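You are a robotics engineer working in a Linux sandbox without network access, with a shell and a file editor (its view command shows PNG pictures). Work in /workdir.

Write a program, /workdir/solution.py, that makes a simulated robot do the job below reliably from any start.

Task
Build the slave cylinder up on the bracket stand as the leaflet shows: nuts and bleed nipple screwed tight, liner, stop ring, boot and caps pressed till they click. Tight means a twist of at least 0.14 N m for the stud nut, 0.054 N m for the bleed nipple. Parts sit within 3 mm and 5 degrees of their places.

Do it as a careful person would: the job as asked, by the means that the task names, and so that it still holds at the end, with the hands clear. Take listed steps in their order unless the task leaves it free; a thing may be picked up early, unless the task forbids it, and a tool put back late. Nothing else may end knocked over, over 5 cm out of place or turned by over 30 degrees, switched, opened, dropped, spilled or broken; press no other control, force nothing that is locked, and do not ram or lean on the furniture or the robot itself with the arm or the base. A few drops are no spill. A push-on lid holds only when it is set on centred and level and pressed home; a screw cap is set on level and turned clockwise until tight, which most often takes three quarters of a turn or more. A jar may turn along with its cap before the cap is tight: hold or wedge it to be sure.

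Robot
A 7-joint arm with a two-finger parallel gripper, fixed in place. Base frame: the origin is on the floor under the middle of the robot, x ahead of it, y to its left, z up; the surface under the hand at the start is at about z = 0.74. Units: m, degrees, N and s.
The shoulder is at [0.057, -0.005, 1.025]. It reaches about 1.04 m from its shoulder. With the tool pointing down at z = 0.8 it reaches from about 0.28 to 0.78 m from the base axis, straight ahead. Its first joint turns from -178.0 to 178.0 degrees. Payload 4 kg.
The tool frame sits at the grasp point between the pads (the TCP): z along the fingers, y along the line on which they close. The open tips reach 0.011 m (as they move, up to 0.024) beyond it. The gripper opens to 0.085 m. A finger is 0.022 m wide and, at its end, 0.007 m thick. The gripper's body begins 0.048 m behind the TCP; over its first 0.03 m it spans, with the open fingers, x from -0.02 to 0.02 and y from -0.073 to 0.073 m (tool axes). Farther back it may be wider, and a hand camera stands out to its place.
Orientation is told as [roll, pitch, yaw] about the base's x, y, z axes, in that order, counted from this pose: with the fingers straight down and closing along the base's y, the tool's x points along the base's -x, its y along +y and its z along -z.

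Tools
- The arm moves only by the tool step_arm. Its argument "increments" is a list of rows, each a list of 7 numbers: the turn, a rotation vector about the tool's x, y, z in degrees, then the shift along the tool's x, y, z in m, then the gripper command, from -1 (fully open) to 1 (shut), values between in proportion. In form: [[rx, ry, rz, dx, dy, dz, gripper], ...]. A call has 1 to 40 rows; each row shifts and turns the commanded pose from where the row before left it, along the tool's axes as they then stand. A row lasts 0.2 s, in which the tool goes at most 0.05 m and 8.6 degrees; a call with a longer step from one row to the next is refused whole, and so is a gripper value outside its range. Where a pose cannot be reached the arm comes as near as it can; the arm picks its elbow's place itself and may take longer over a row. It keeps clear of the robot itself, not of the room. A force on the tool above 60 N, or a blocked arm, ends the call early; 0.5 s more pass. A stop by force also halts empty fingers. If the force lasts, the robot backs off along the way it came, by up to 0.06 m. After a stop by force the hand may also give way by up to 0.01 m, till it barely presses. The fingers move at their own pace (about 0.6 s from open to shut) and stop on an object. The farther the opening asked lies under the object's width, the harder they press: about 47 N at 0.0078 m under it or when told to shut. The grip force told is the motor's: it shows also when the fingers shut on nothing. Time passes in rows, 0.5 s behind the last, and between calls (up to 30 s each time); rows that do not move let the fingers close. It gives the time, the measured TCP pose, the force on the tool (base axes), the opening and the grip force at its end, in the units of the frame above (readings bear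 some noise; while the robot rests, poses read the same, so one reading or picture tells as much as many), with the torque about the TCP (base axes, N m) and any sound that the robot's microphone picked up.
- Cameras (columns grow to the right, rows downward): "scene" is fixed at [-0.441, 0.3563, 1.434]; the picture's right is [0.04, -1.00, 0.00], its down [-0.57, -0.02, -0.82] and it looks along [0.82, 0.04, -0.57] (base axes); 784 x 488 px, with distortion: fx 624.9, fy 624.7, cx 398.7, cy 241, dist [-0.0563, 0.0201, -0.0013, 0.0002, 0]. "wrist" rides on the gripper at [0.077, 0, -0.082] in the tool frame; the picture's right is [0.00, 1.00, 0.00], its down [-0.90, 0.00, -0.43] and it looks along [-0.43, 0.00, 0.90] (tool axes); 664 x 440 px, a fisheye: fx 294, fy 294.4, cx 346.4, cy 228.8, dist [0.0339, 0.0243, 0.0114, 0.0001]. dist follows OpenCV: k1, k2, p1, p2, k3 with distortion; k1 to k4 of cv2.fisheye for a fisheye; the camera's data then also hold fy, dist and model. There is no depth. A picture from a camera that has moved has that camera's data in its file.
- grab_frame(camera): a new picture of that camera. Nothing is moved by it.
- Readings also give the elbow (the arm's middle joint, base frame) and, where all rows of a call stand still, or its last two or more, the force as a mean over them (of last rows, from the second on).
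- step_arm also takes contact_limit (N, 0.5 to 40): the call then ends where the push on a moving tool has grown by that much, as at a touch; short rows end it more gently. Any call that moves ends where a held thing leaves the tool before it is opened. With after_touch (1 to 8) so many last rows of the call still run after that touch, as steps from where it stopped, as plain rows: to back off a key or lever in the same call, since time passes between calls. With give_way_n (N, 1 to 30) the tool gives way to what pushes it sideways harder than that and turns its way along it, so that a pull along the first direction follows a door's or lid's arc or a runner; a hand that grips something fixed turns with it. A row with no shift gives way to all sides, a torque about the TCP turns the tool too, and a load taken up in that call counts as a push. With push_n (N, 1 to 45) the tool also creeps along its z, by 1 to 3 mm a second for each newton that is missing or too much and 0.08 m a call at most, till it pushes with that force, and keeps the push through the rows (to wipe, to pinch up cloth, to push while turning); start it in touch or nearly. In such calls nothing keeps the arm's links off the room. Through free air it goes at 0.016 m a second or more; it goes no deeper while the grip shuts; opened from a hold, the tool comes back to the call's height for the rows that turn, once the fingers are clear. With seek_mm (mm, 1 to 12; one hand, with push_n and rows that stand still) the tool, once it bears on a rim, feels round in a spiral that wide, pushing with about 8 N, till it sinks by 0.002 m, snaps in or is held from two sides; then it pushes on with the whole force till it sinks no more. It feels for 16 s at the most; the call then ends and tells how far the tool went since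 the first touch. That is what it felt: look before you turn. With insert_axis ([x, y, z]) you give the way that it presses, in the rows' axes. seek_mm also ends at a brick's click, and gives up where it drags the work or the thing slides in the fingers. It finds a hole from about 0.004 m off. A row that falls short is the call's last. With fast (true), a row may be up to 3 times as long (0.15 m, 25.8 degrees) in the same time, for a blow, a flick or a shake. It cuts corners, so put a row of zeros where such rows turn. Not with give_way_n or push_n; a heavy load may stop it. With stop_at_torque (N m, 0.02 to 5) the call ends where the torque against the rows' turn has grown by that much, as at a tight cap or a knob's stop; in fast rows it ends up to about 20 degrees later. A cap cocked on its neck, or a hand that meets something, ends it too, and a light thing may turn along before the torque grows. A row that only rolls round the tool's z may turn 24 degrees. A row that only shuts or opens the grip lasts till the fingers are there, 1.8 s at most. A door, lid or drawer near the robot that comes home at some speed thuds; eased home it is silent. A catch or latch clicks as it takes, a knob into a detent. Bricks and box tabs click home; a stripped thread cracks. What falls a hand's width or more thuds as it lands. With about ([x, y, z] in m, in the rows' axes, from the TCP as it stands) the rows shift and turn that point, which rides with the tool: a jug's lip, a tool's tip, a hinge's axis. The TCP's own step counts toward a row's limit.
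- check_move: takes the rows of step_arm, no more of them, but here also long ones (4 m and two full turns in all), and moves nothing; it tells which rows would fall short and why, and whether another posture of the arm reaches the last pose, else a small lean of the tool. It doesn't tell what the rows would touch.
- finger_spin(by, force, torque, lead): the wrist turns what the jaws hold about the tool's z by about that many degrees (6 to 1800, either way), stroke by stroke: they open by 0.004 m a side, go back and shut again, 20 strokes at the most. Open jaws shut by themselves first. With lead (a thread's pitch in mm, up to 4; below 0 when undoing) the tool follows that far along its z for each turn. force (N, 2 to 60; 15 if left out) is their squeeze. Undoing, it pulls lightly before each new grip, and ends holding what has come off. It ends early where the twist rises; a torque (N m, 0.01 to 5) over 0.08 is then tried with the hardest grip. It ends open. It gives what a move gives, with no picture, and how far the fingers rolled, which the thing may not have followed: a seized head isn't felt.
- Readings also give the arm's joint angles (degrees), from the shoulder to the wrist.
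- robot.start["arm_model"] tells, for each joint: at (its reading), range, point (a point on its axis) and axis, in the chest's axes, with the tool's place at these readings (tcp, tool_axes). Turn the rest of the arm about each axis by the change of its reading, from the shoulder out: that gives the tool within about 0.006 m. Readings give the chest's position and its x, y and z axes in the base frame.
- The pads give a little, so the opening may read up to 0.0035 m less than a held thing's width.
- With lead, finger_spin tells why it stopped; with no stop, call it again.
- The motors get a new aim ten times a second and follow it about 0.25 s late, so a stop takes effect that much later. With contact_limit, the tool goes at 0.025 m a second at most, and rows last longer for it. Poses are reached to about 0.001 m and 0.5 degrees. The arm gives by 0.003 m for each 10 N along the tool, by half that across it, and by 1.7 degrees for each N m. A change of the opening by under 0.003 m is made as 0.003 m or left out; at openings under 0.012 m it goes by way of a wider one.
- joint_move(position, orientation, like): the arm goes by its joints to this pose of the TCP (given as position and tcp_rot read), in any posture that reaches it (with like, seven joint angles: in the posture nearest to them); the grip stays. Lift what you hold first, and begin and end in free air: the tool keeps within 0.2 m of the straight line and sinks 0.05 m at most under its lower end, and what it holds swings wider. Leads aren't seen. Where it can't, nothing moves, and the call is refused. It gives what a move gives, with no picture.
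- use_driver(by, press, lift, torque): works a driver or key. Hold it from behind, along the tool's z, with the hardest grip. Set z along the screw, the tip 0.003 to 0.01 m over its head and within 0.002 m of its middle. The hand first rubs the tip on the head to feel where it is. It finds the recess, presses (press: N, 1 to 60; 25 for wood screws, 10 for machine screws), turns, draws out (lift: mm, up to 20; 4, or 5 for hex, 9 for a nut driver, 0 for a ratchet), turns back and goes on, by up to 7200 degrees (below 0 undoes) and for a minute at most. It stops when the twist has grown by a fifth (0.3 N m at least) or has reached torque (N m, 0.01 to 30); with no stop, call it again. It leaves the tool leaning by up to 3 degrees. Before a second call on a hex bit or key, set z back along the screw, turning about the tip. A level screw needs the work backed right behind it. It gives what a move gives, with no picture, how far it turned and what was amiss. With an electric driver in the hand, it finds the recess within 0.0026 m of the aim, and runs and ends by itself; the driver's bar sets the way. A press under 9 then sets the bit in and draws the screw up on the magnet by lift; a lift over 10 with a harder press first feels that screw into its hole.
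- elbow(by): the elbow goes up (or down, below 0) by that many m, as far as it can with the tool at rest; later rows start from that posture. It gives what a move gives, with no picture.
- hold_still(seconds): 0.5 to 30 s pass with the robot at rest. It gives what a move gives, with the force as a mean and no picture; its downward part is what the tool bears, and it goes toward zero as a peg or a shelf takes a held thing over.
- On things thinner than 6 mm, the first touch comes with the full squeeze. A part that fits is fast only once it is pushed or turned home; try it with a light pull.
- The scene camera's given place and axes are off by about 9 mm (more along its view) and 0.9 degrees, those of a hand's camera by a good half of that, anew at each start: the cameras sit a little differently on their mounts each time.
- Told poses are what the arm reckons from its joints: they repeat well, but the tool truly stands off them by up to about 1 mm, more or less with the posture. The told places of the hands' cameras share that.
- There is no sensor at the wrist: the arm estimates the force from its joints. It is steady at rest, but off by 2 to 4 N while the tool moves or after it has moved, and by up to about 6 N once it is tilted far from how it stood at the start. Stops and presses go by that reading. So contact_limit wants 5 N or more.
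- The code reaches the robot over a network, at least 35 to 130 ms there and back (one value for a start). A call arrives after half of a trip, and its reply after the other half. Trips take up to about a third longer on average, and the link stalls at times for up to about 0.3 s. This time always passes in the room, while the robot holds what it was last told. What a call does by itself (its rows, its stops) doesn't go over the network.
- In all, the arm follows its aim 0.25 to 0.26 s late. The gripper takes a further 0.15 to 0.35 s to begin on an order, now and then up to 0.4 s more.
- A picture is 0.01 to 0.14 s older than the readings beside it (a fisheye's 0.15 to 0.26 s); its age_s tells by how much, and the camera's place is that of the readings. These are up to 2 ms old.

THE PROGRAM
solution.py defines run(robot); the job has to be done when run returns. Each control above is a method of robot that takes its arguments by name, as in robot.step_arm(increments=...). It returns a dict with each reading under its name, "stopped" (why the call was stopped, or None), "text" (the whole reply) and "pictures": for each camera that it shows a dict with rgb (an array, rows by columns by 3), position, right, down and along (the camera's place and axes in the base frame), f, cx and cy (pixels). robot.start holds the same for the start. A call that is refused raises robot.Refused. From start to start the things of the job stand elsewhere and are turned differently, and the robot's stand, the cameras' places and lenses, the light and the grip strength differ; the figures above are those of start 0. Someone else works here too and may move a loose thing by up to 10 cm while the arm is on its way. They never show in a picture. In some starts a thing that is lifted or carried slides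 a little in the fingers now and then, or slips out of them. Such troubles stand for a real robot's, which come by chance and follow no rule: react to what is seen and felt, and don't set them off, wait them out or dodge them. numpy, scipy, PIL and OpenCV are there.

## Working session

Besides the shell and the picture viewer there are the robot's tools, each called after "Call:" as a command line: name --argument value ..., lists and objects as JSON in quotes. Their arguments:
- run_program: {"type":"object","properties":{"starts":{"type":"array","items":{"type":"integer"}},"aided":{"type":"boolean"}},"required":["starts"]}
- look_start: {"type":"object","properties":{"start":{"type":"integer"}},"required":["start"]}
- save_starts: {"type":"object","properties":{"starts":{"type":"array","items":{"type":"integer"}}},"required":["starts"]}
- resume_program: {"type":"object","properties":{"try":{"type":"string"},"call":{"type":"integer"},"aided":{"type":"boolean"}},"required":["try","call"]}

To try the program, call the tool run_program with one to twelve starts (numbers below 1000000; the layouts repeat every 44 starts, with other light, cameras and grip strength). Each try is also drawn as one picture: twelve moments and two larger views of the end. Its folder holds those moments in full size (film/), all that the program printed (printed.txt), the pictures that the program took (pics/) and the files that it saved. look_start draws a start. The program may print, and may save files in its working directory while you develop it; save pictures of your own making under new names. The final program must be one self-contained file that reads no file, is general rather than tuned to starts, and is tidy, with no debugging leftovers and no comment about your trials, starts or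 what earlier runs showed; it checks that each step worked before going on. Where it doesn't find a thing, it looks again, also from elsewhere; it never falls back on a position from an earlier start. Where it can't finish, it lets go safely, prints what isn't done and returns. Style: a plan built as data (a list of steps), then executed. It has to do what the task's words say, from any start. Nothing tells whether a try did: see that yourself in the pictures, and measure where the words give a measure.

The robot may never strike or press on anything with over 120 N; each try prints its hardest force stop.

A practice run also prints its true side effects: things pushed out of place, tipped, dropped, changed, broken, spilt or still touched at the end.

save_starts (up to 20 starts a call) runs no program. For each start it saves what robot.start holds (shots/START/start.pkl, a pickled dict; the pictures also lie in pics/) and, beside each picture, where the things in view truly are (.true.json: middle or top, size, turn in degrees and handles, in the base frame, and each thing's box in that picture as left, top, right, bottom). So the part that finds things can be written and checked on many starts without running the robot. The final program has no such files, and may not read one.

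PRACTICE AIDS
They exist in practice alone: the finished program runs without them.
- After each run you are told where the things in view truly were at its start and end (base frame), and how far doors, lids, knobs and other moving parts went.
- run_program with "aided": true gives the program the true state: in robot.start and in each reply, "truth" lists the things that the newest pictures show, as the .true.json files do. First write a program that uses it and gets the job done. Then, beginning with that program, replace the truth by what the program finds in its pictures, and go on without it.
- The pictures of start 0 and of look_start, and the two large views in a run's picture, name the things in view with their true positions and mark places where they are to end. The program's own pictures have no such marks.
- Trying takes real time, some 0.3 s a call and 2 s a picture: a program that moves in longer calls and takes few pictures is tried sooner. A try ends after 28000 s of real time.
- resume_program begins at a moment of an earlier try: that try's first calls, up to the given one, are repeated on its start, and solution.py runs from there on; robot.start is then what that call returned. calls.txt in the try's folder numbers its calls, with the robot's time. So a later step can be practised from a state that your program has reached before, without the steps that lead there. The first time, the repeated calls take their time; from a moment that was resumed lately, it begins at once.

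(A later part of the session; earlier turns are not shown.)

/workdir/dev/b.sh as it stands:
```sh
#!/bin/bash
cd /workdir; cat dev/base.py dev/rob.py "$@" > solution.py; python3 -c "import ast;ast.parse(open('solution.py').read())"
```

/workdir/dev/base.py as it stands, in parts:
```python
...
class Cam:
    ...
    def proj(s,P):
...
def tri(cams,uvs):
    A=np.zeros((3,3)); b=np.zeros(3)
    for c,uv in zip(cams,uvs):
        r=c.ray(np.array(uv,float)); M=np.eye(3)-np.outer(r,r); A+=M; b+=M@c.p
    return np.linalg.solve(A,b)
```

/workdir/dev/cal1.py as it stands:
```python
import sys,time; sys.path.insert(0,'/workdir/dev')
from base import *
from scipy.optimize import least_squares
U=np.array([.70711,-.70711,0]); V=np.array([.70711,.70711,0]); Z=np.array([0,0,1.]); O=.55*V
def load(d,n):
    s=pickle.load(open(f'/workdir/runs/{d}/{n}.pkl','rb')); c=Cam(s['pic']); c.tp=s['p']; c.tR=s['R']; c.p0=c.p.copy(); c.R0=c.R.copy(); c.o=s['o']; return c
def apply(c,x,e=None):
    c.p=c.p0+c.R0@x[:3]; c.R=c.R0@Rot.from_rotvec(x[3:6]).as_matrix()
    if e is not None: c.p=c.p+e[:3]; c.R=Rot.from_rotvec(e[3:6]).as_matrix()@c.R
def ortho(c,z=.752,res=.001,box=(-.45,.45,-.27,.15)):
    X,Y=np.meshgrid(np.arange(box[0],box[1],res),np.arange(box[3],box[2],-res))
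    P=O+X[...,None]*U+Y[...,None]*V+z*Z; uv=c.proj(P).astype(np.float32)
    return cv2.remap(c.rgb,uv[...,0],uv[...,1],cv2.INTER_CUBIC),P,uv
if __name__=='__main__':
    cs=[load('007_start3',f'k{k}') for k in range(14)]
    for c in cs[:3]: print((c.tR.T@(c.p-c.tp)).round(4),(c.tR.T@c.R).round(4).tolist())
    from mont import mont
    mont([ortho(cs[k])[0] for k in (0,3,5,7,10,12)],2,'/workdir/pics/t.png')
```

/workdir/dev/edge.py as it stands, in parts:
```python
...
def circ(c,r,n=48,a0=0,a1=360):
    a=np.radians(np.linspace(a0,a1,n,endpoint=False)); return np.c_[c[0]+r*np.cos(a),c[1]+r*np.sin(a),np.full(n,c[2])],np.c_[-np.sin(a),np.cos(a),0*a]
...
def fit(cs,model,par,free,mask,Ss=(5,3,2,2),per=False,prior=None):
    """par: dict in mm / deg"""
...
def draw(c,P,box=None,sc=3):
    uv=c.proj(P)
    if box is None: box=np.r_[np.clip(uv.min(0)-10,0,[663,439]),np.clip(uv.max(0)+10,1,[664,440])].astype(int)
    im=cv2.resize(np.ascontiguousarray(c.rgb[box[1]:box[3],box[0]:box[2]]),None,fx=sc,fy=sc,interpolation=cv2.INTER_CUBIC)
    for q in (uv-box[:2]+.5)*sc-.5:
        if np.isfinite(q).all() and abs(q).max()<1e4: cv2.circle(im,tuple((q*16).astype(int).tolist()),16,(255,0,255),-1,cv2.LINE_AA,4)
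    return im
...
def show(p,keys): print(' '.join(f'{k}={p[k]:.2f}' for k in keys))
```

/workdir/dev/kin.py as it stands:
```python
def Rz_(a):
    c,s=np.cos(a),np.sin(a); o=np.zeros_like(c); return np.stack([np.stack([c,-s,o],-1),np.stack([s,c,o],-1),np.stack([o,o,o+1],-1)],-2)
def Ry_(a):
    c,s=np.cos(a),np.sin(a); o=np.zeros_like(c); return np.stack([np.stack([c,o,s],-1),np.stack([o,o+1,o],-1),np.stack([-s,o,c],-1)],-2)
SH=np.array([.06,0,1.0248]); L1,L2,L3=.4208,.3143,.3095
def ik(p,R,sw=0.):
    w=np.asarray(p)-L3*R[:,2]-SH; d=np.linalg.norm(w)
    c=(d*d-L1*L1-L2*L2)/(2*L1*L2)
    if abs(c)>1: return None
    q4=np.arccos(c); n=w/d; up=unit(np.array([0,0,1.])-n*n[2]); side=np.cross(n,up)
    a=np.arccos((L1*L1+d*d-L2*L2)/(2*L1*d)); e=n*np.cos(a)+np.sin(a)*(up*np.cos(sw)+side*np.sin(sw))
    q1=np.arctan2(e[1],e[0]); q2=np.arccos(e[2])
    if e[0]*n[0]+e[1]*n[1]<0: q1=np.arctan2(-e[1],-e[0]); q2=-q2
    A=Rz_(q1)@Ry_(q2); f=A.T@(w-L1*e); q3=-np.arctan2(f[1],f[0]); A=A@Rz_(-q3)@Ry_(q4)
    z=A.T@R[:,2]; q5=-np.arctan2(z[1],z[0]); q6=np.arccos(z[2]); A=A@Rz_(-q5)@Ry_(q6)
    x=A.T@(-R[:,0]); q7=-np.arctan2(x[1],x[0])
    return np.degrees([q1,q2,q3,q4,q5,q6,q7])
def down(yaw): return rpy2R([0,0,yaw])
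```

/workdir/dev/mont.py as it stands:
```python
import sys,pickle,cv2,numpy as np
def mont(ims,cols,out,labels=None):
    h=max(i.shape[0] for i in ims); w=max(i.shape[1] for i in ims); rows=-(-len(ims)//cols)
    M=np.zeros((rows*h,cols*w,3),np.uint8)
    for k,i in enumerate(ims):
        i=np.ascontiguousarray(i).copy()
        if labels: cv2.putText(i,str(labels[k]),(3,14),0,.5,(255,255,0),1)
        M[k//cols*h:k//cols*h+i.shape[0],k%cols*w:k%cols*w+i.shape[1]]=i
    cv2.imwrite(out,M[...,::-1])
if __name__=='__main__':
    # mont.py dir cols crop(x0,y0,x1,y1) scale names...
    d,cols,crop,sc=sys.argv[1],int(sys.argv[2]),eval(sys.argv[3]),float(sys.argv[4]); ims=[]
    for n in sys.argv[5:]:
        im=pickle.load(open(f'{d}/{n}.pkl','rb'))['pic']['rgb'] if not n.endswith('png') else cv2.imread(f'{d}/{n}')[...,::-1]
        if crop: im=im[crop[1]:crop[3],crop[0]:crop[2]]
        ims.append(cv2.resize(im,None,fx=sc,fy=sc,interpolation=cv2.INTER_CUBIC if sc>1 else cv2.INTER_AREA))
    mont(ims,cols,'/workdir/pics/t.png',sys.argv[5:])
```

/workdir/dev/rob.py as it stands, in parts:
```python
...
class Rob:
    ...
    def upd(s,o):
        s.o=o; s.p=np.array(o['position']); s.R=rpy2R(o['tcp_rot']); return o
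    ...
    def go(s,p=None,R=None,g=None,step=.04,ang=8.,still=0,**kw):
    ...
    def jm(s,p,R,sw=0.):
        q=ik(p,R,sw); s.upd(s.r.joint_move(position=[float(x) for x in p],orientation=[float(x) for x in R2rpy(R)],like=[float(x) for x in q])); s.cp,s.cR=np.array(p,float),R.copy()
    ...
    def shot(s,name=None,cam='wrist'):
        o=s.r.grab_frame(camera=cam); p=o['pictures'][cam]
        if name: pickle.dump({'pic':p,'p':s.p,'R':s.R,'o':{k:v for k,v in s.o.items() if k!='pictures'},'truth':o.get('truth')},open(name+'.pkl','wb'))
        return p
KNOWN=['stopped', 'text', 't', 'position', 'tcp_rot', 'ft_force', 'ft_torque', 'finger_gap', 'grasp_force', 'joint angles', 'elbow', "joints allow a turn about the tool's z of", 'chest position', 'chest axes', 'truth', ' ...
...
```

View /workdir/pics/t1.png

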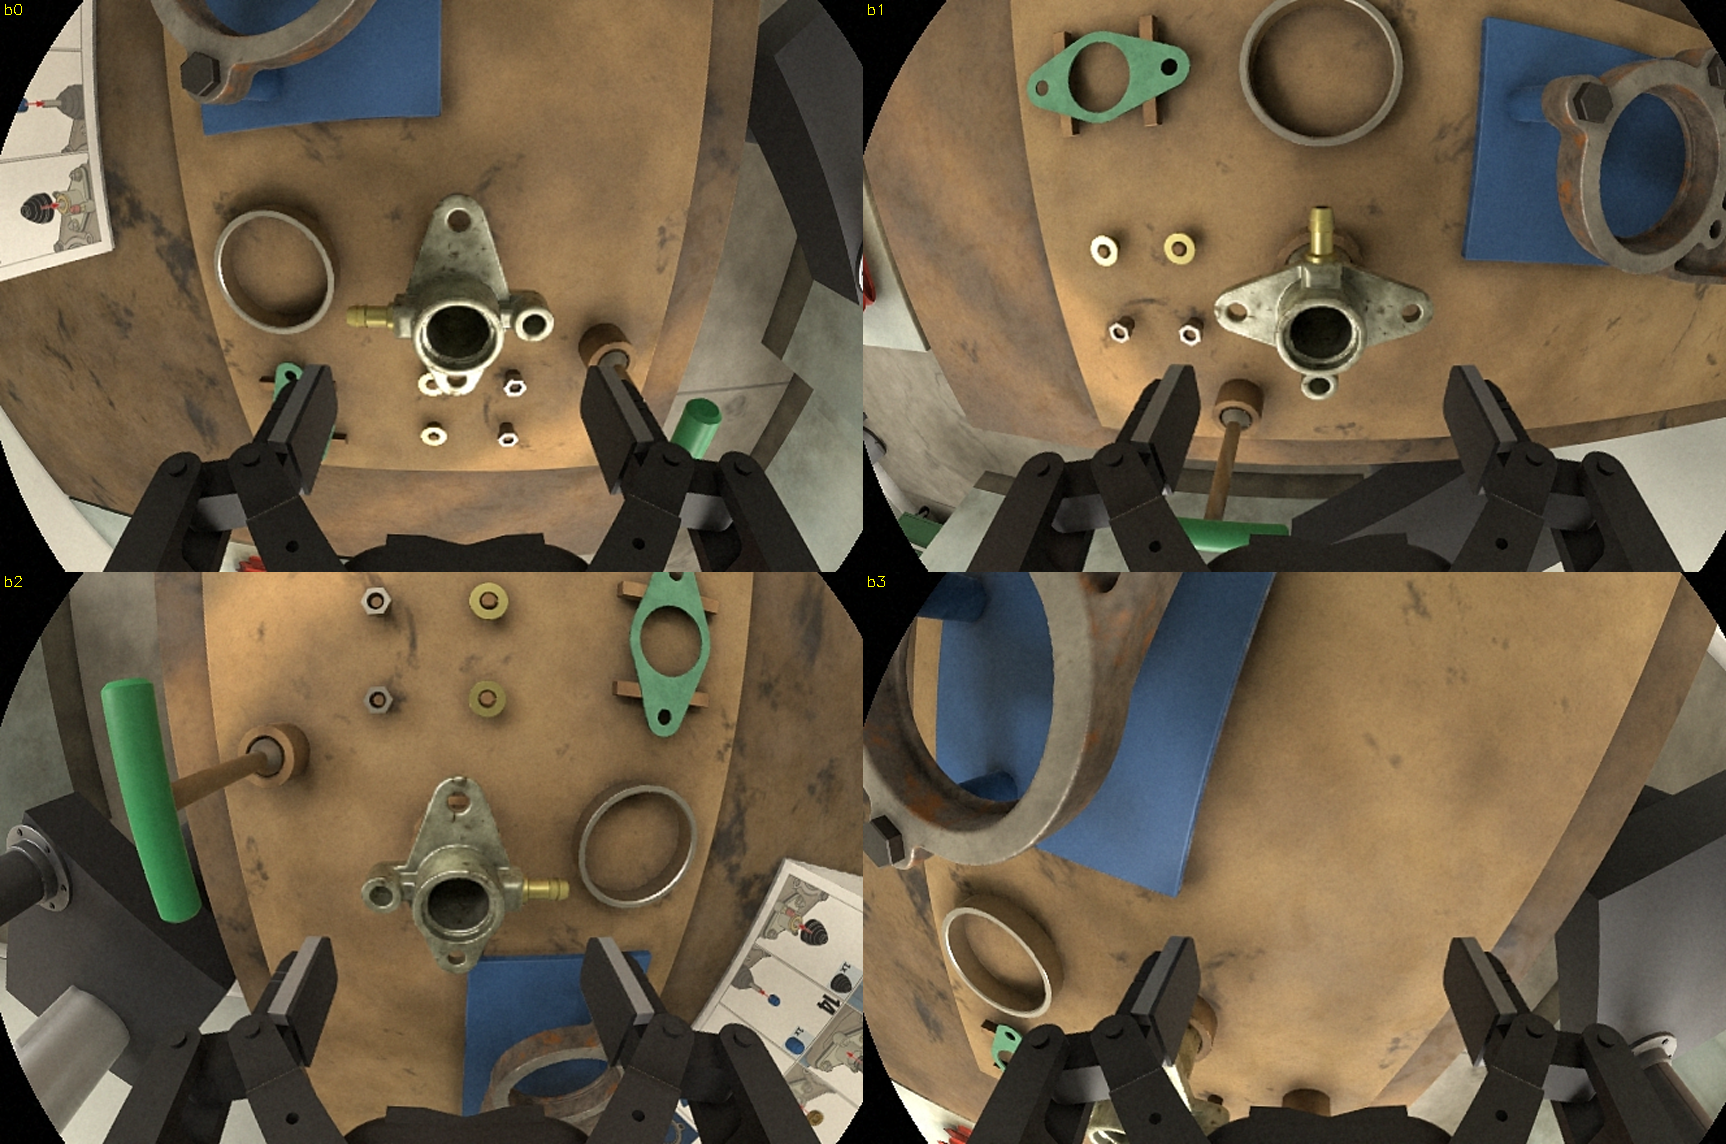

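View /workdir/pics/t2.png

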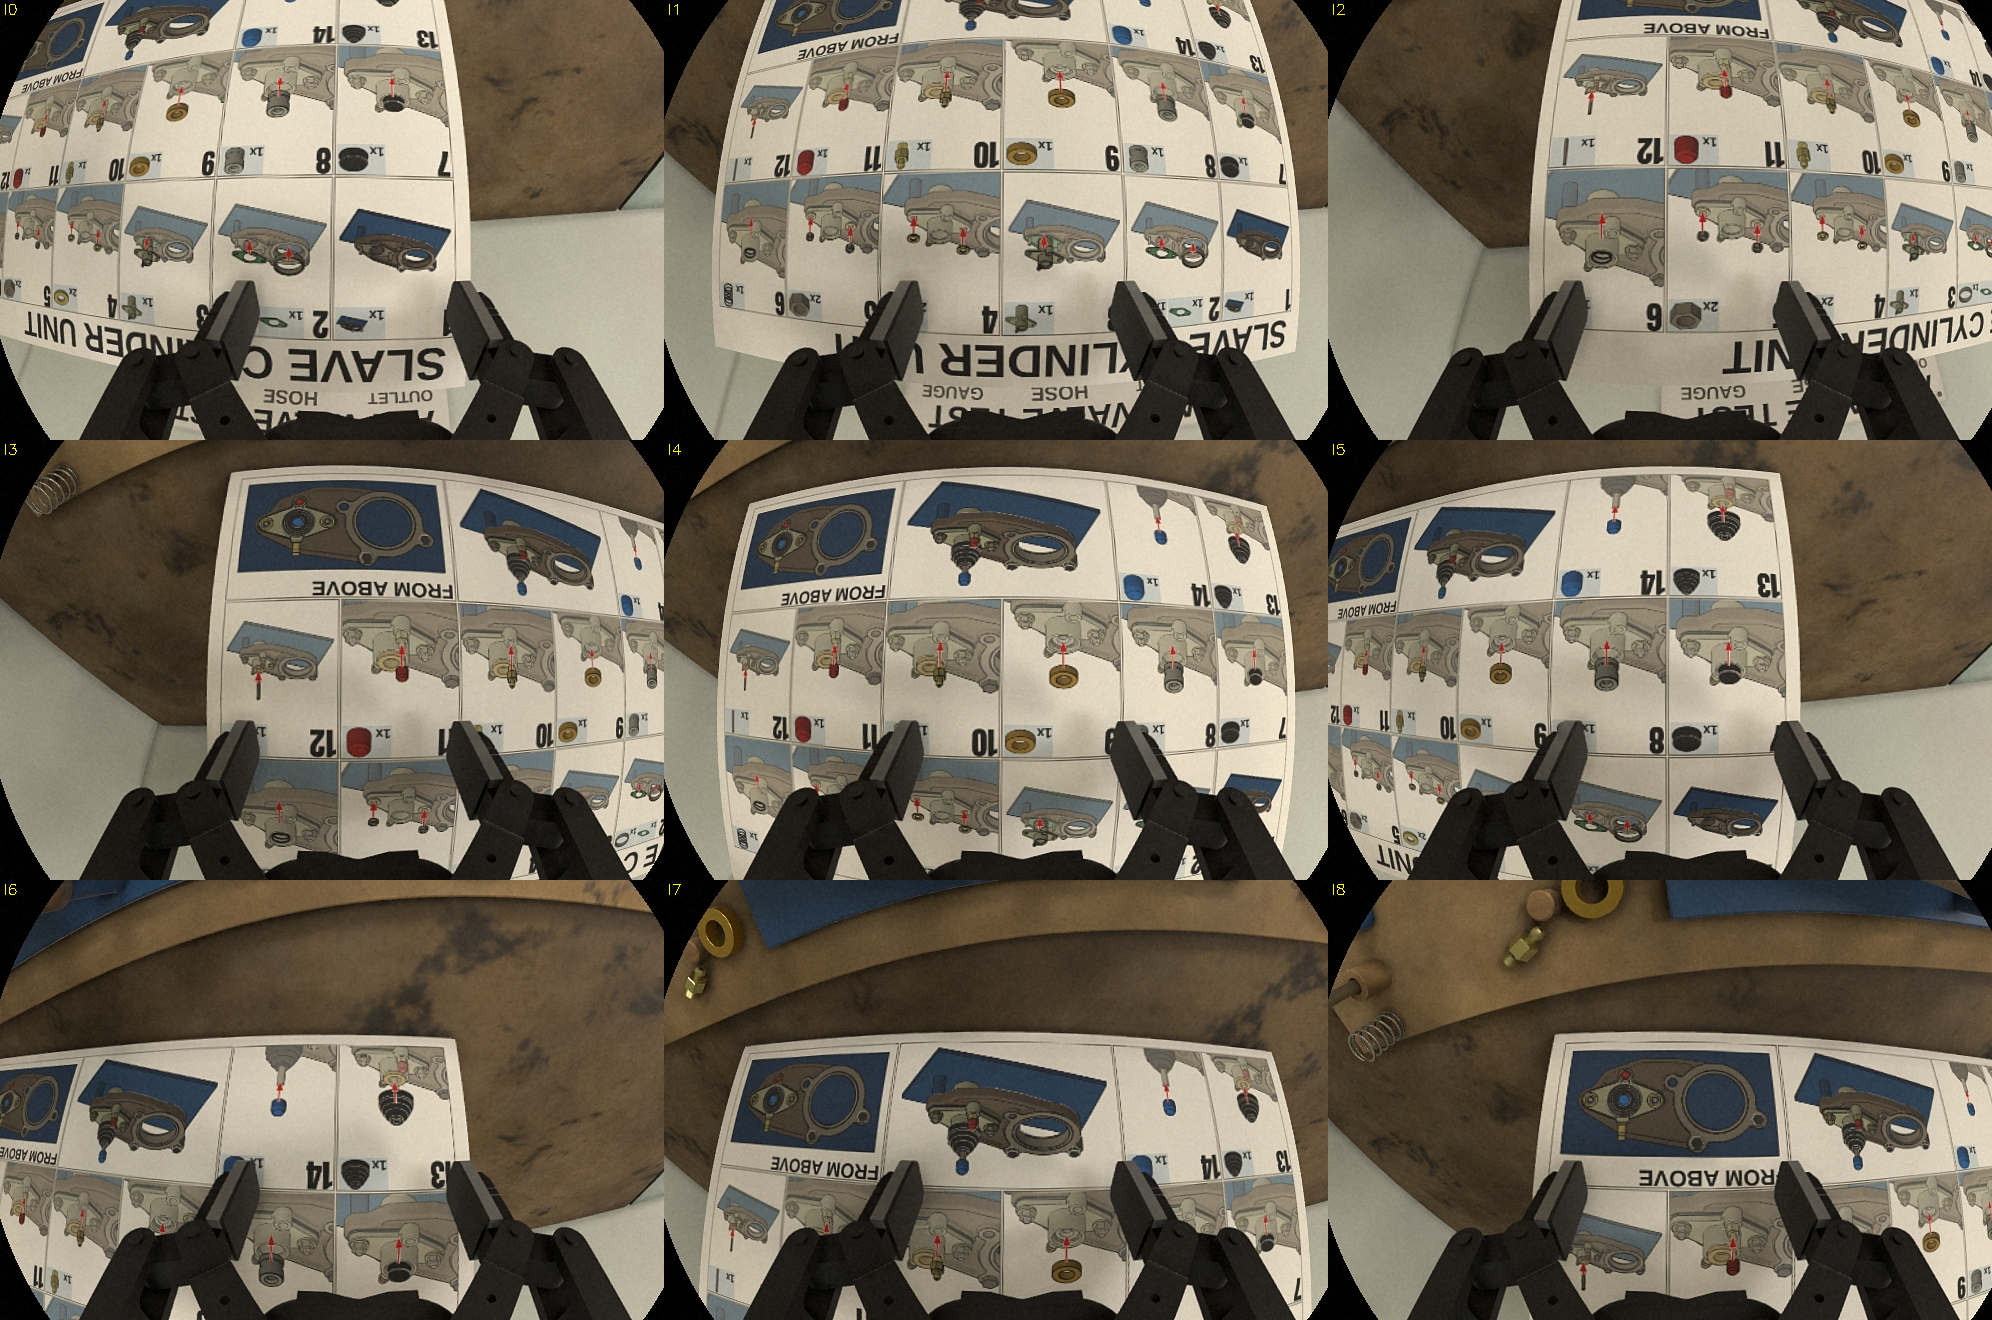

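```bash
cd /workdir/dev; cat > geo1.py <<'E'
from edge import *
from mont import mont
D='009_start3'
cs=[load(D,f'b{k}') for k in range(3)]
mask=np.load('mask.npy'); par=pickle.load(open('p4.pkl','rb'))
par.update(Bx=-185,By=-85,Bz=82,Br=14,Bo=19,Ny=-114,Nx=-185,Nz=72,Nr=4.5,No=8,Hx=40,Hz=45,Hr=4.5)
x=np.array([par[h] for h in ['hx','hy','hz','ha','hb','hc']])/1000
for c in cs: apply(c,x)
def T(pts,idx=(0,1,2)):
    P=tri([cs[i] for i in idx],np.array(pts)/1.3); d=P-O; return np.round([d@U*1000,d@V*1000,P[2]*1000-752.35],1)
print('boss',T([(534,324),(1319-863,386),(380,896-572)]))
print('bore',T([(458,335),(1319-863,335),(456,908-572)]))
print('hole+u',T([(458,219),(1409-863,312),(457,958-572)]))
print('hole-u',T([(455,379),(1238-863,312),(457,801-572)]))
print('inlet tip',T([(348,318),(1321-863,209),(568,888-572)]))
def m(p,cp):
    return [circ((p['Bx'],p['By'],p['Bz']),p['Br']),circ((p['Bx'],p['By'],p['Bz']),p['Bo']),circ((p['Nx'],p['Ny'],p['Nz']),p['Nr'],16)]
L=[]
for c in cs:
    q=c.proj(O-.185*U-.085*V+.81*Z)
    L.append(cv2.resize(cv2.getRectSubPix(c.rgb,(200,200),tuple(q.round())),(660,660),interpolation=cv2.INTER_CUBIC))
mont(L,3,'/workdir/pics/t.png')
E
python3 geo1.py
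```

```text
boss [-184.9 -113.4   70.5]
bore [-185.1  -80.6   79.3]
hole+u [-143.   -80.1   59. ]
hole-u [-222.9  -80.4   59.2]
inlet tip [-185.6  -31.4   65.4]
```

View /workdir/pics/t.png

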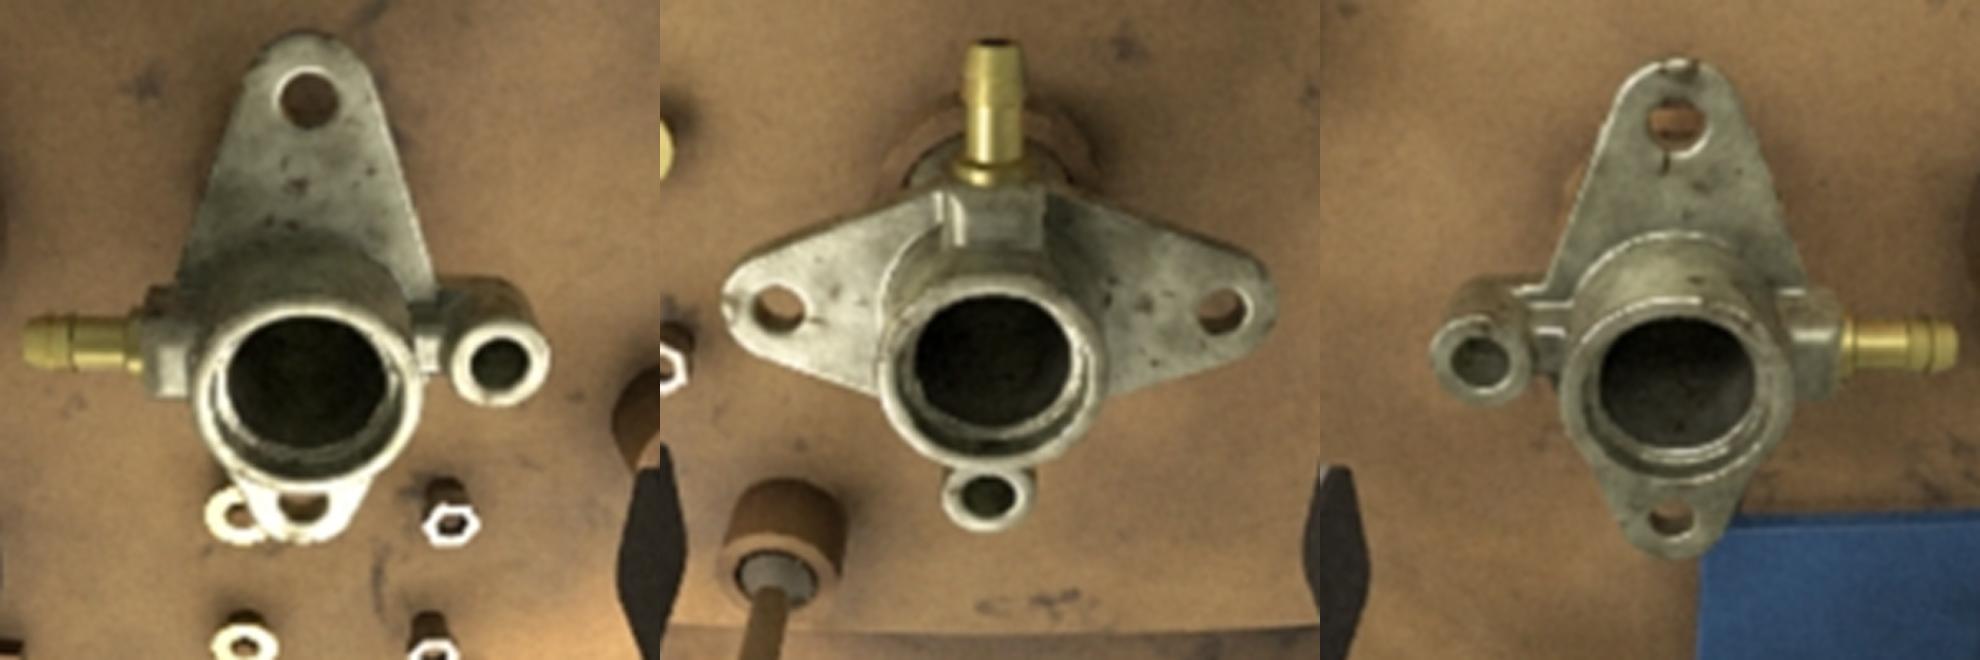

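```bash
cd /workdir/dev; cat > geo2.py <<'E'
from edge import *
from mont import mont
D='009_start3'
cs=[load(D,f'b{k}') for k in range(3)]
mask=np.load('mask.npy'); par=pickle.load(open('p4.pkl','rb'))
par.update(Bx=-185,By=-80,Bz=82,Br=15,Bo=18.5,Ny=-113.4,Nx=-185,Nz=71,Nr=4.3,No=8.5,H1=-143,H2=-223,Hy=-80.2,Hz=59,Hr=4.7,
 Gx=-305,Gy=35,Gz=9.3,Gr=19.5,G1=-263,G2=-343,Gh=4.7,Ix=-185,Iy=30,Iz=16,Ir=36,Io=40,Wx=-265,Wy=-65,Wz=10.3,Wr=9.5,Wi=4.5)
def m(p,cp):
    return [circ((p['Bx'],p['By'],p['Bz']),p['Br']),circ((p['Bx'],p['By'],p['Bz']),p['Bo']),circ((p['Nx'],p['Ny'],p['Nz']),p['Nr'],20),circ((p['Nx'],p['Ny'],p['Nz']),p['No'],20),
    circ((p['H1'],p['Hy'],p['Hz']),p['Hr'],20),circ((p['H2'],p['Hy'],p['Hz']),p['Hr'],20),
    circ((p['Gx'],p['Gy'],p['Gz']),p['Gr']),circ((p['G1'],p['Gy'],p['Gz']),p['Gh'],20),circ((p['G2'],p['Gy'],p['Gz']),p['Gh'],20),
    circ((p['Ix'],p['Iy'],p['Iz']),p['Ir']),circ((p['Ix'],p['Iy'],p['Iz']),p['Io']),circ((p['Wx'],p['Wy'],p['Wz']),p['Wr'],20),circ((p['Wx']-50,p['Wy'],p['Wz']),p['Wr'],20)]
f='Bx By Bz Br Bo Nx Ny Nz Nr No H1 H2 Hy Hz Hr Gx Gy Gr G1 G2 Gh Ix Iy Iz Ir Io Wx Wy Wr'.split()
par,w=fit(cs,m,par,f,mask,Ss=(3,2,2)); show(par,f)
mont([draw(c,w(par,c)[0],sc=3) for c in cs[1:]],2,'/workdir/pics/t.png')
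cs=[load(D,f'k{k}') for k in range(9,15)]
x=np.array([par[h] for h in ['hx','hy','hz','ha','hb','hc']])/1000
L=[]
for c in cs:
    apply(c,x); q=c.proj(O+.085*U+.825*Z)
    P=np.vstack([circ((85.6+d,-3.4,90),4,12)[0] for d in(42,-38)]+[circ((85.6+d,-3.4,68.1),4,12)[0] for d in(42,-38)])/1000; P=O+P[:,:1]*U+P[:,1:2]*V+(P[:,2:]+.75235)*Z
    L.append(draw(c,P,np.r_[q-[110,100],q+[110,100]].astype(int),3))
mont(L,3,'/workdir/pics/t1.png')
E
python3 geo2.py
```

```text
n 932 res [0.26 0.49 0.77]
Bx=-185.09 By=-80.15 Bz=82.44 Br=15.13 Bo=18.22 Nx=-185.20 Ny=-113.17 Nz=70.44 Nr=5.10 No=8.51 H1=-143.20 H2=-223.11 Hy=-80.31 Hz=59.19 Hr=4.73 Gx=-305.23 Gy=34.77 Gr=19.50 G1=-263.11 G2=-343.41 Gh=4.50 Ix=-185.00 Iy=29.70 Iz=15.50 Ir=35.44 Io=39.79 Wx=-265.25 Wy=-65.19 Wr=9.41
```

View /workdir/pics/t.png

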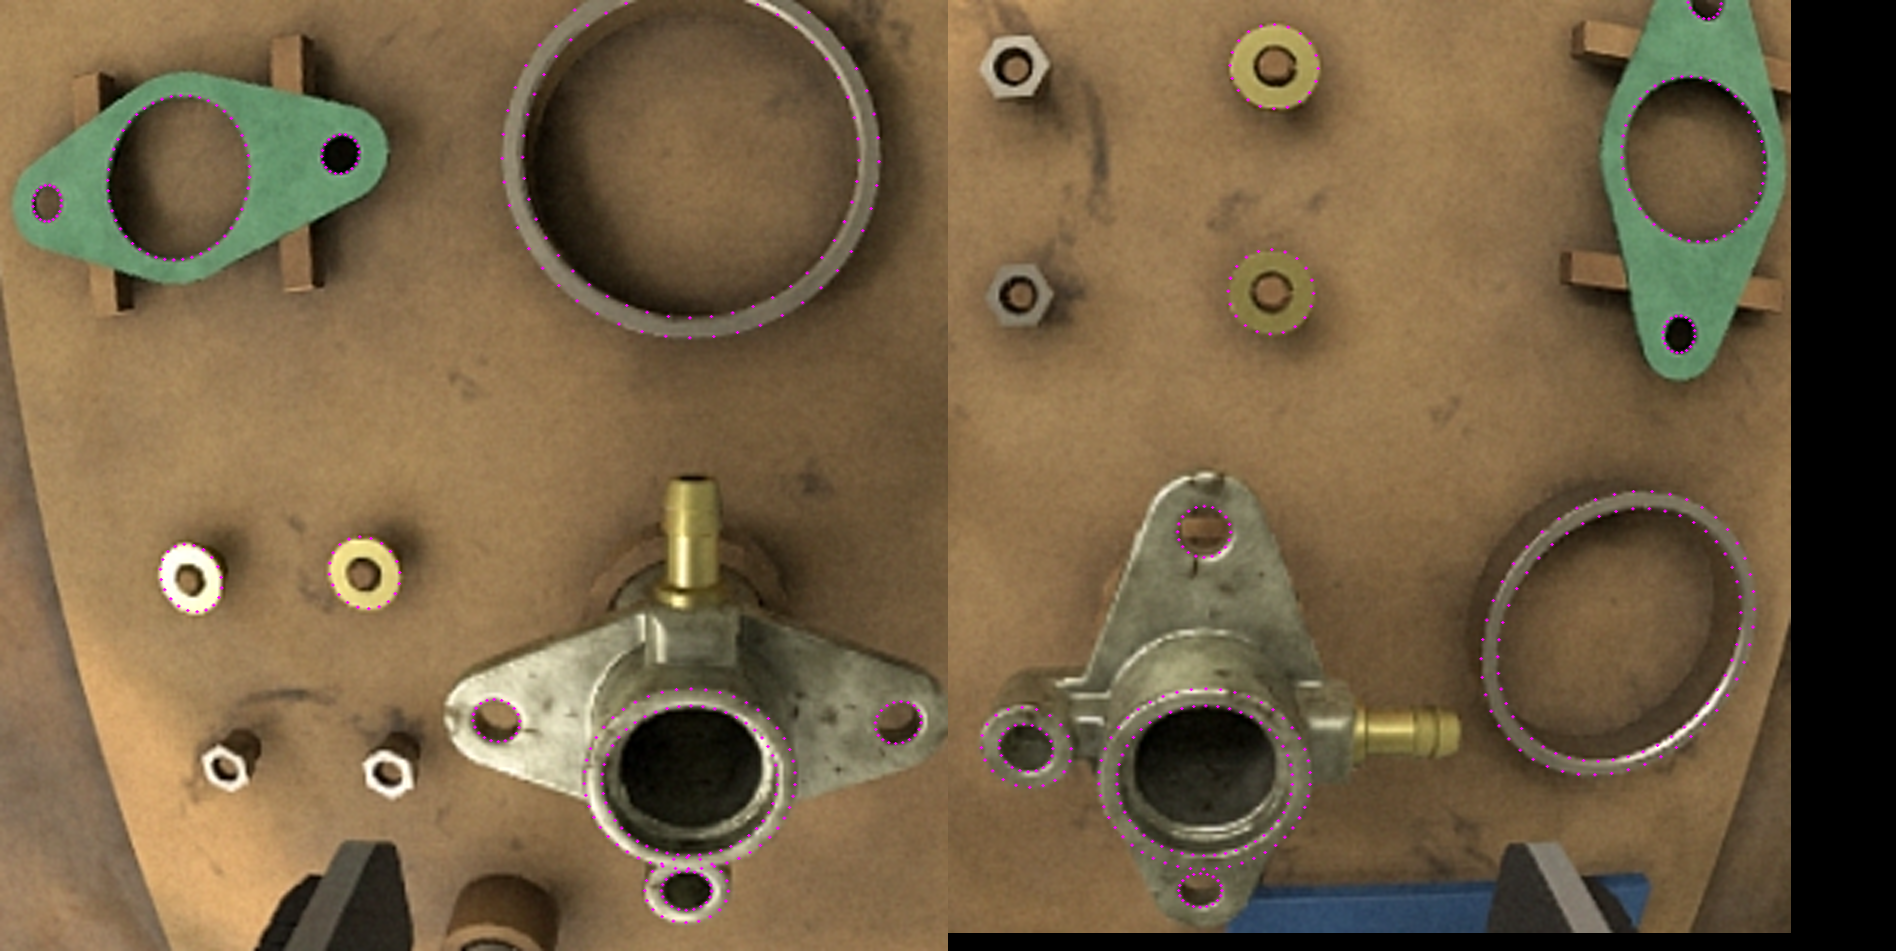

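View /workdir/pics/t1.png

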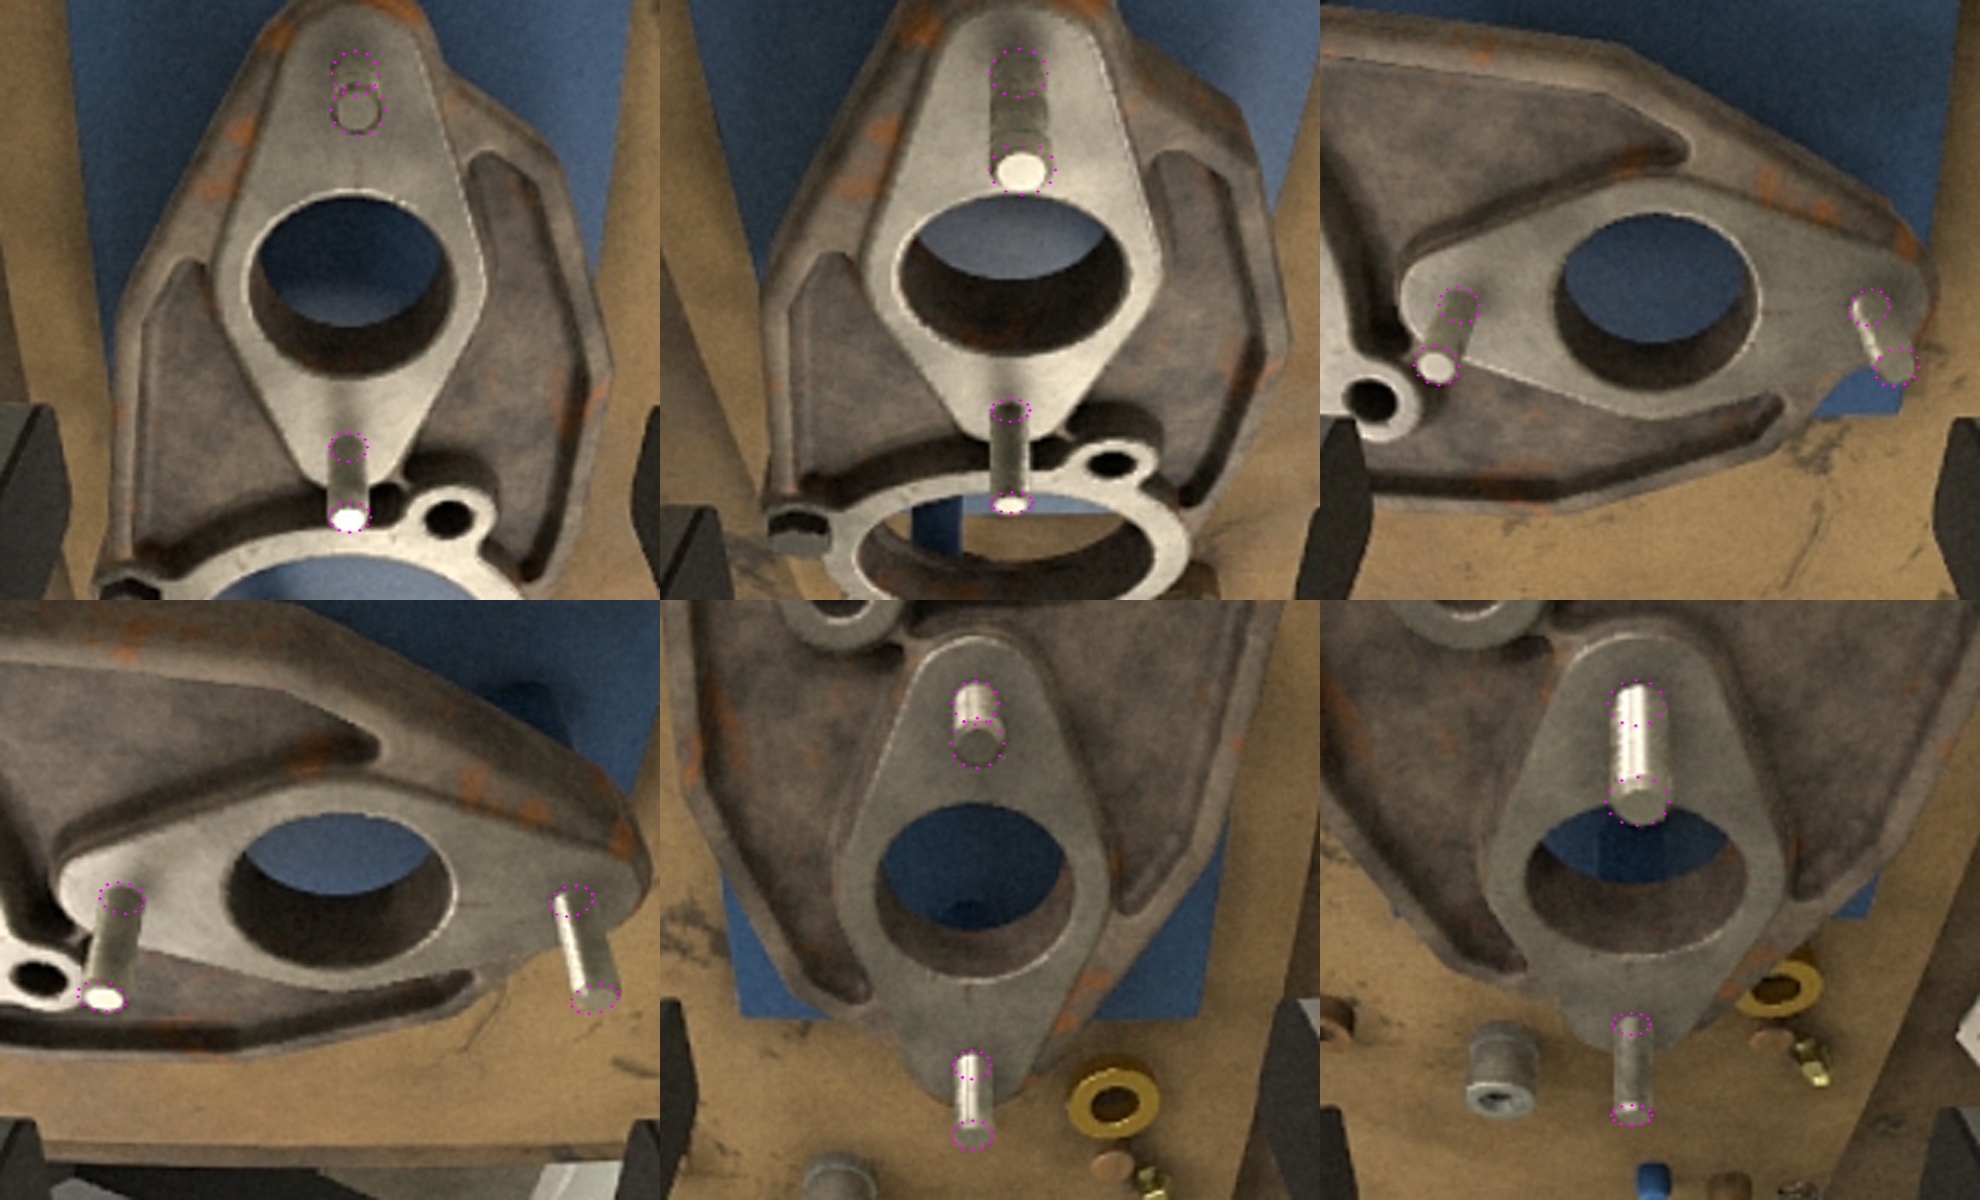

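```bash
cd /workdir/dev; cat > x.py <<'E'
O=.55*V+.75235*Z
def B(u,v,z): return O+(u*U+v*V+z*Z)/1000
def tip(w): return .0239+.05715*(math.sqrt(1-(-.1028+w/2/57.15)**2)-.9947)
def G(w): return float(np.clip(1-w/42.5,-1,1))
class X(Rob):
    def loc(s,w=None):
        w=s.o['finger_gap']*1000 if w is None else w
        d=s.p+s.R[:,2]*tip(w)-O; return np.round([d@U*1000,d@V*1000,d[2]*1000],2)
    def lg(s,tag=''):
        o=s.o; print(tag,'t',o['t'],'tip',s.loc(),'a',np.degrees(Rot.from_matrix(s.R@s.cR.T).as_rotvec()).round(1),'F',o['ft_force'],'T',o['ft_torque'],'gap',o['finger_gap'],'gf',o['grasp_force'],o['stopped'] or '',{k:v for k,v in o.items() if k not in KNOWN} or '')
    def to(s,P,R,w,**kw):
        return s.go(P-R[:,2]*tip(w),R,**kw)
    def over(s,P,R,w,h=.96):
        if s.cp[2]<h-.01: s.go(np.r_[s.cp[:2],h])
        p=P-R[:,2]*tip(w); s.jm(np.r_[p[:2],h],R)
    def grip(s,w,n=4):
        s.g=G(w); return s.upd(s.r.step_arm(increments=[[0,0,0,0,0,0,s.g]]*n))
    def pick(s,P,R,w,ow,sq,name,lift=.03):
        s.over(P,R,w); s.to(P-R[:,2]*.025,R,w,g=G(ow),still=2); s.shot(name+'_a'); s.to(P,R,w,step=.008,still=1,contact_limit=8); s.lg(name+' at'); s.grip(w-sq); s.lg(name+' gripped')
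        s.go(s.cp+lift*Z,step=.01,still=2); s.lg(name+' lifted'); s.shot(name+'_b')
    def truth(s,*names):
        for t in s.r.grab_frame(camera='wrist').get('truth',[]):
            if any(n in t['name'] for n in names):
                d=np.array(t['centre'])-O; print('   ',t['name'],np.round([d@U*1000,d@V*1000,d[2]*1000],1),t['yaw'],t['tilt'],t.get('foot_top_z'))
SX,SY=85.6,-3.4
E
cat > e6.py <<'E'
def run(robot):
    r=X(robot)
    R=down(135)
    for w in (80,50,25,0):
        r.over(B(0,-150,0),R,w); r.to(B(0,-150,10),R,w,g=G(w),still=3); r.to(B(0,-150,-5),R,w,step=.001,contact_limit=5); r.lg(f'touch {w}')
    r.pick(B(-305.1,35,5),R,50,66,2,'gasket')
    r.over(B(SX,SY,0),R,50); r.to(B(SX,SY,92),R,50,still=2); r.lg('above'); r.shot('gasket_c')
    r.to(B(SX,SY,66),R,50,step=.003,contact_limit=5); r.lg('down'); r.go(still=2); r.shot('gasket_d')
    r.grip(60); r.go(r.cp+.04*Z,still=2); r.shot('gasket_e'); r.truth('gasket')
    R=down(135)
    r.pick(B(-185,29.9,9),R,79.6,85,4,'liner')
    r.over(B(-25.4,-3.4,0),R,80); r.to(B(-25.4,-3.4,68+9+4),R,79.6,still=2); r.lg('above'); r.shot('liner_c')
    r.to(B(-25.4,-3.4,68+1),R,79.6,step=.002,contact_limit=8); r.lg('down'); r.go(still=2); r.shot('liner_d')
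    r.grip(85); r.go(r.cp+.03*Z,still=2); r.shot('liner_e'); r.truth('liner'); r.grip(62)
    r.to(B(-25.4,-3.4,66),R,62,step=.002,contact_limit=8); r.lg('touch')
    for k in range(12):
        r.go(r.cp-.0015*Z,still=1); r.lg('press')
        if r.o['ft_force'][2]>45: break
    r.go(r.cp+.05*Z,still=2); r.shot('liner_f'); r.truth('liner')
E
./b.sh dev/kin.py dev/x.py dev/e6.py
```

```text
(no output)
```

Call:
run_program --starts '[3]' --aided true

```text
start 3: the program ran to its end; ended at 110 s after 70 calls; force stops 0; side effects: none; picture: runs/010_start3/film.png
truly, at the start (base frame, m): flange gasket middle [0.199, 0.628, 0.761], turned -45.0 degrees; cylinder barrel middle [0.205, 0.464, 0.793], turned -45.0 degrees; thick washer middle [0.12, 0.566, 0.761], turned -45.0 degrees; thick washer middle [0.156, 0.53, 0.761], turned -45.0 degrees; return spring middle [0.709, 0.184, 0.769], turned 13.0 degrees; cup seal middle [0.517, 0.025, 0.757], turned -139.0 degrees; cylinder piston middle [0.522, 0.189, 0.765], turned -55.0 degrees; clutch rod middle [0.672, 0.17, 0.789], turned -45.0 degrees; steel liner middle [0.279, 0.541, 0.76], turned -45.0 degrees; stud nut middle [0.081, 0.527, 0.763], turned -45.0 degrees; stud nut middle [0.117, 0.491, 0.763], turned -45.0 degrees; brass stop ring middle [0.556, 0.282, 0.756], turned 135.0 degrees; bleed nipple middle [0.601, 0.265, 0.758], turned -110.0 degrees; red dust cap middle [0.546, -0.073, 0.746], turned -91.0 degrees; rubber boot middle [0.668, 0.072, 0.77], turned -166.0 degrees; blue rod tip middle [0.636, 0.154, 0.76], turned -76.0 degrees
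truly, at the end (base frame, m): flange gasket middle [0.45, 0.324, 0.821], turned -45.0 degrees; cylinder barrel middle [0.204, 0.464, 0.793], turned -46.0 degrees; thick washer middle [0.12, 0.566, 0.761], turned -45.0 degrees; thick washer middle [0.156, 0.53, 0.761], turned -45.0 degrees; return spring middle [0.709, 0.184, 0.769], turned 13.0 degrees; cup seal middle [0.517, 0.025, 0.757], turned -139.0 degrees; cylinder piston middle [0.522, 0.19, 0.765], turned -55.0 degrees; clutch rod middle [0.672, 0.17, 0.789], turned -45.0 degrees; steel liner middle [0.279, 0.541, 0.76], turned -45.0 degrees; stud nut middle [0.081, 0.527, 0.763], turned -45.0 degrees; stud nut middle [0.117, 0.491, 0.763], turned -45.0 degrees; brass stop ring middle [0.556, 0.282, 0.756], turned 135.0 degrees; bleed nipple middle [0.601, 0.265, 0.758], turned -110.0 degrees; red dust cap middle [0.546, -0.073, 0.746], turned -91.0 degrees; rubber boot middle [0.668, 0.072, 0.77], turned -166.0 degrees; blue rod tip middle [0.636, 0.154, 0.76], turned -76.0 degrees
.0853 gf 0.4 stopped in row 4: the force on the tool changed by as much as was asked; the commanded pose now lies on the row's line, as far along as the tool got {'stopped in row 4': "the force on the tool changed by as much as was asked; the commanded pose now lies on the row's line, as far along as the tool got"}
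liner gripped t 76.4 tip [-184.91   30.64   23.33] a [-0.3  0.3  0.2] F [3.2, 0.9, 3.6] T [0.11, 0.28, -0.01] gap 0.076 gf 0.1  
liner lifted t 78.2 tip [-185.19   29.31   52.43] a [-0.1  0.1  0.2] F [-0.2, 0.0, 0.5] T [0.0, -0.01, 0.08] gap 0.076 gf 0.1  
above t 83.2 tip [-25.88  -3.6   79.83] a [-0.1  0.1  0.2] F [0.6, -0.2, -0.3] T [0.04, 0.14, -0.02] gap 0.076 gf 0.0  
down t 85.1 tip [-25.74  -4.17  67.63] a [-0.1  0.1  0.2] F [0.2, 0.0, 0.2] T [0.18, 0.01, -0.01] gap 0.076 gf 0.1  
    steel liner [-185.3   29.8    7.7] -45.0 0 [0.752, 0.768]
touch t 95.0 tip [-25.74  -3.47  65.39] a [-0.1  0.1  0.2] F [0.0, 0.3, 1.9] T [0.1, 0.02, 0.02] gap 0.0621 gf 0.0  
press t 96.1 tip [-25.67  -3.26  64.09] a [-0.1  0.1  0.2] F [0.0, 0.2, 1.1] T [0.12, -0.09, 0.0] gap 0.0621 gf 0.1  
press t 97.1 tip [-25.74  -3.33  62.29] a [-0.1  0.1  0.2] F [0.1, 0.5, 0.2] T [0.08, 0.01, 0.03] gap 0.0621 gf 0.1  
press t 98.1 tip [-25.74  -3.16  61.89] a [-0.1  0.1  0.2] F [0.3, 0.1, 1.6] T [0.18, 0.03, 0.05] gap 0.0621 gf 0.3  
press t 99.1 tip [-25.74  -3.13  61.79] a [0.  0.  0.2] F [-0.4, -0.8, 4.8] T [0.21, -0.01, 0.06] gap 0.0621 gf 0.4  
press t 100.2 tip [-25.71  -2.84  61.79] a [-0.1 -0.1  0.2] F [-0.9, -0.9, 6.1] T [0.13, -0.03, 0.05] gap 0.0621 gf 0.3  
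press t 101.2 tip [-25.78  -2.63  61.74] a [-0.1 -0.1  0.2] F [-1.8, -2.0, 9.4] T [0.09, -0.03, 0.06] gap 0.0623 gf 2.5  
press t 102.2 tip [-25.78  -2.63  61.74] a [-0.1 -0.1  0.2] F [-1.3, -1.1, 10.9] T [0.02, 0.02, 0.05] gap 0.0623 gf 2.3  
press t 103.2 tip [-25.78  -2.49  61.79] a [-0.1 -0.1  0.2] F [-1.8, -1.8, 14.3] T [-0.03, 0.05, 0.05] gap 0.0629 gf 3.2  
press t 104.3 tip [-25.71  -2.42  61.86] a [-0.1 -0.1  0.2] F [-2.2, -2.3, 16.1] T [-0.06, 0.09, 0.03] gap 0.0632 gf 4.9  
press t 105.8 tip [-25.74   1.95  60.11] a [ 1.2 -1.2  0.2] F [1.4, 0.6, 16.7] T [0.44, -0.43, 0.01] gap 0.0609 gf 5.0  
press t 106.8 tip [-25.81   2.8   59.71] a [ 1.3 -1.3  0.2] F [2.5, 1.1, 16.8] T [0.53, -0.28, -0.15] gap 0.0609 gf 4.5  
press t 107.8 tip [-25.81   3.57  59.48] a [ 1.5 -1.5  0.2] F [2.9, 1.2, 18.8] T [0.6, -0.36, -0.03] gap 0.0612 gf 5.9  
    steel liner [-185.3   29.8    7.7] -45.0 0 [0.752, 0.768]
```

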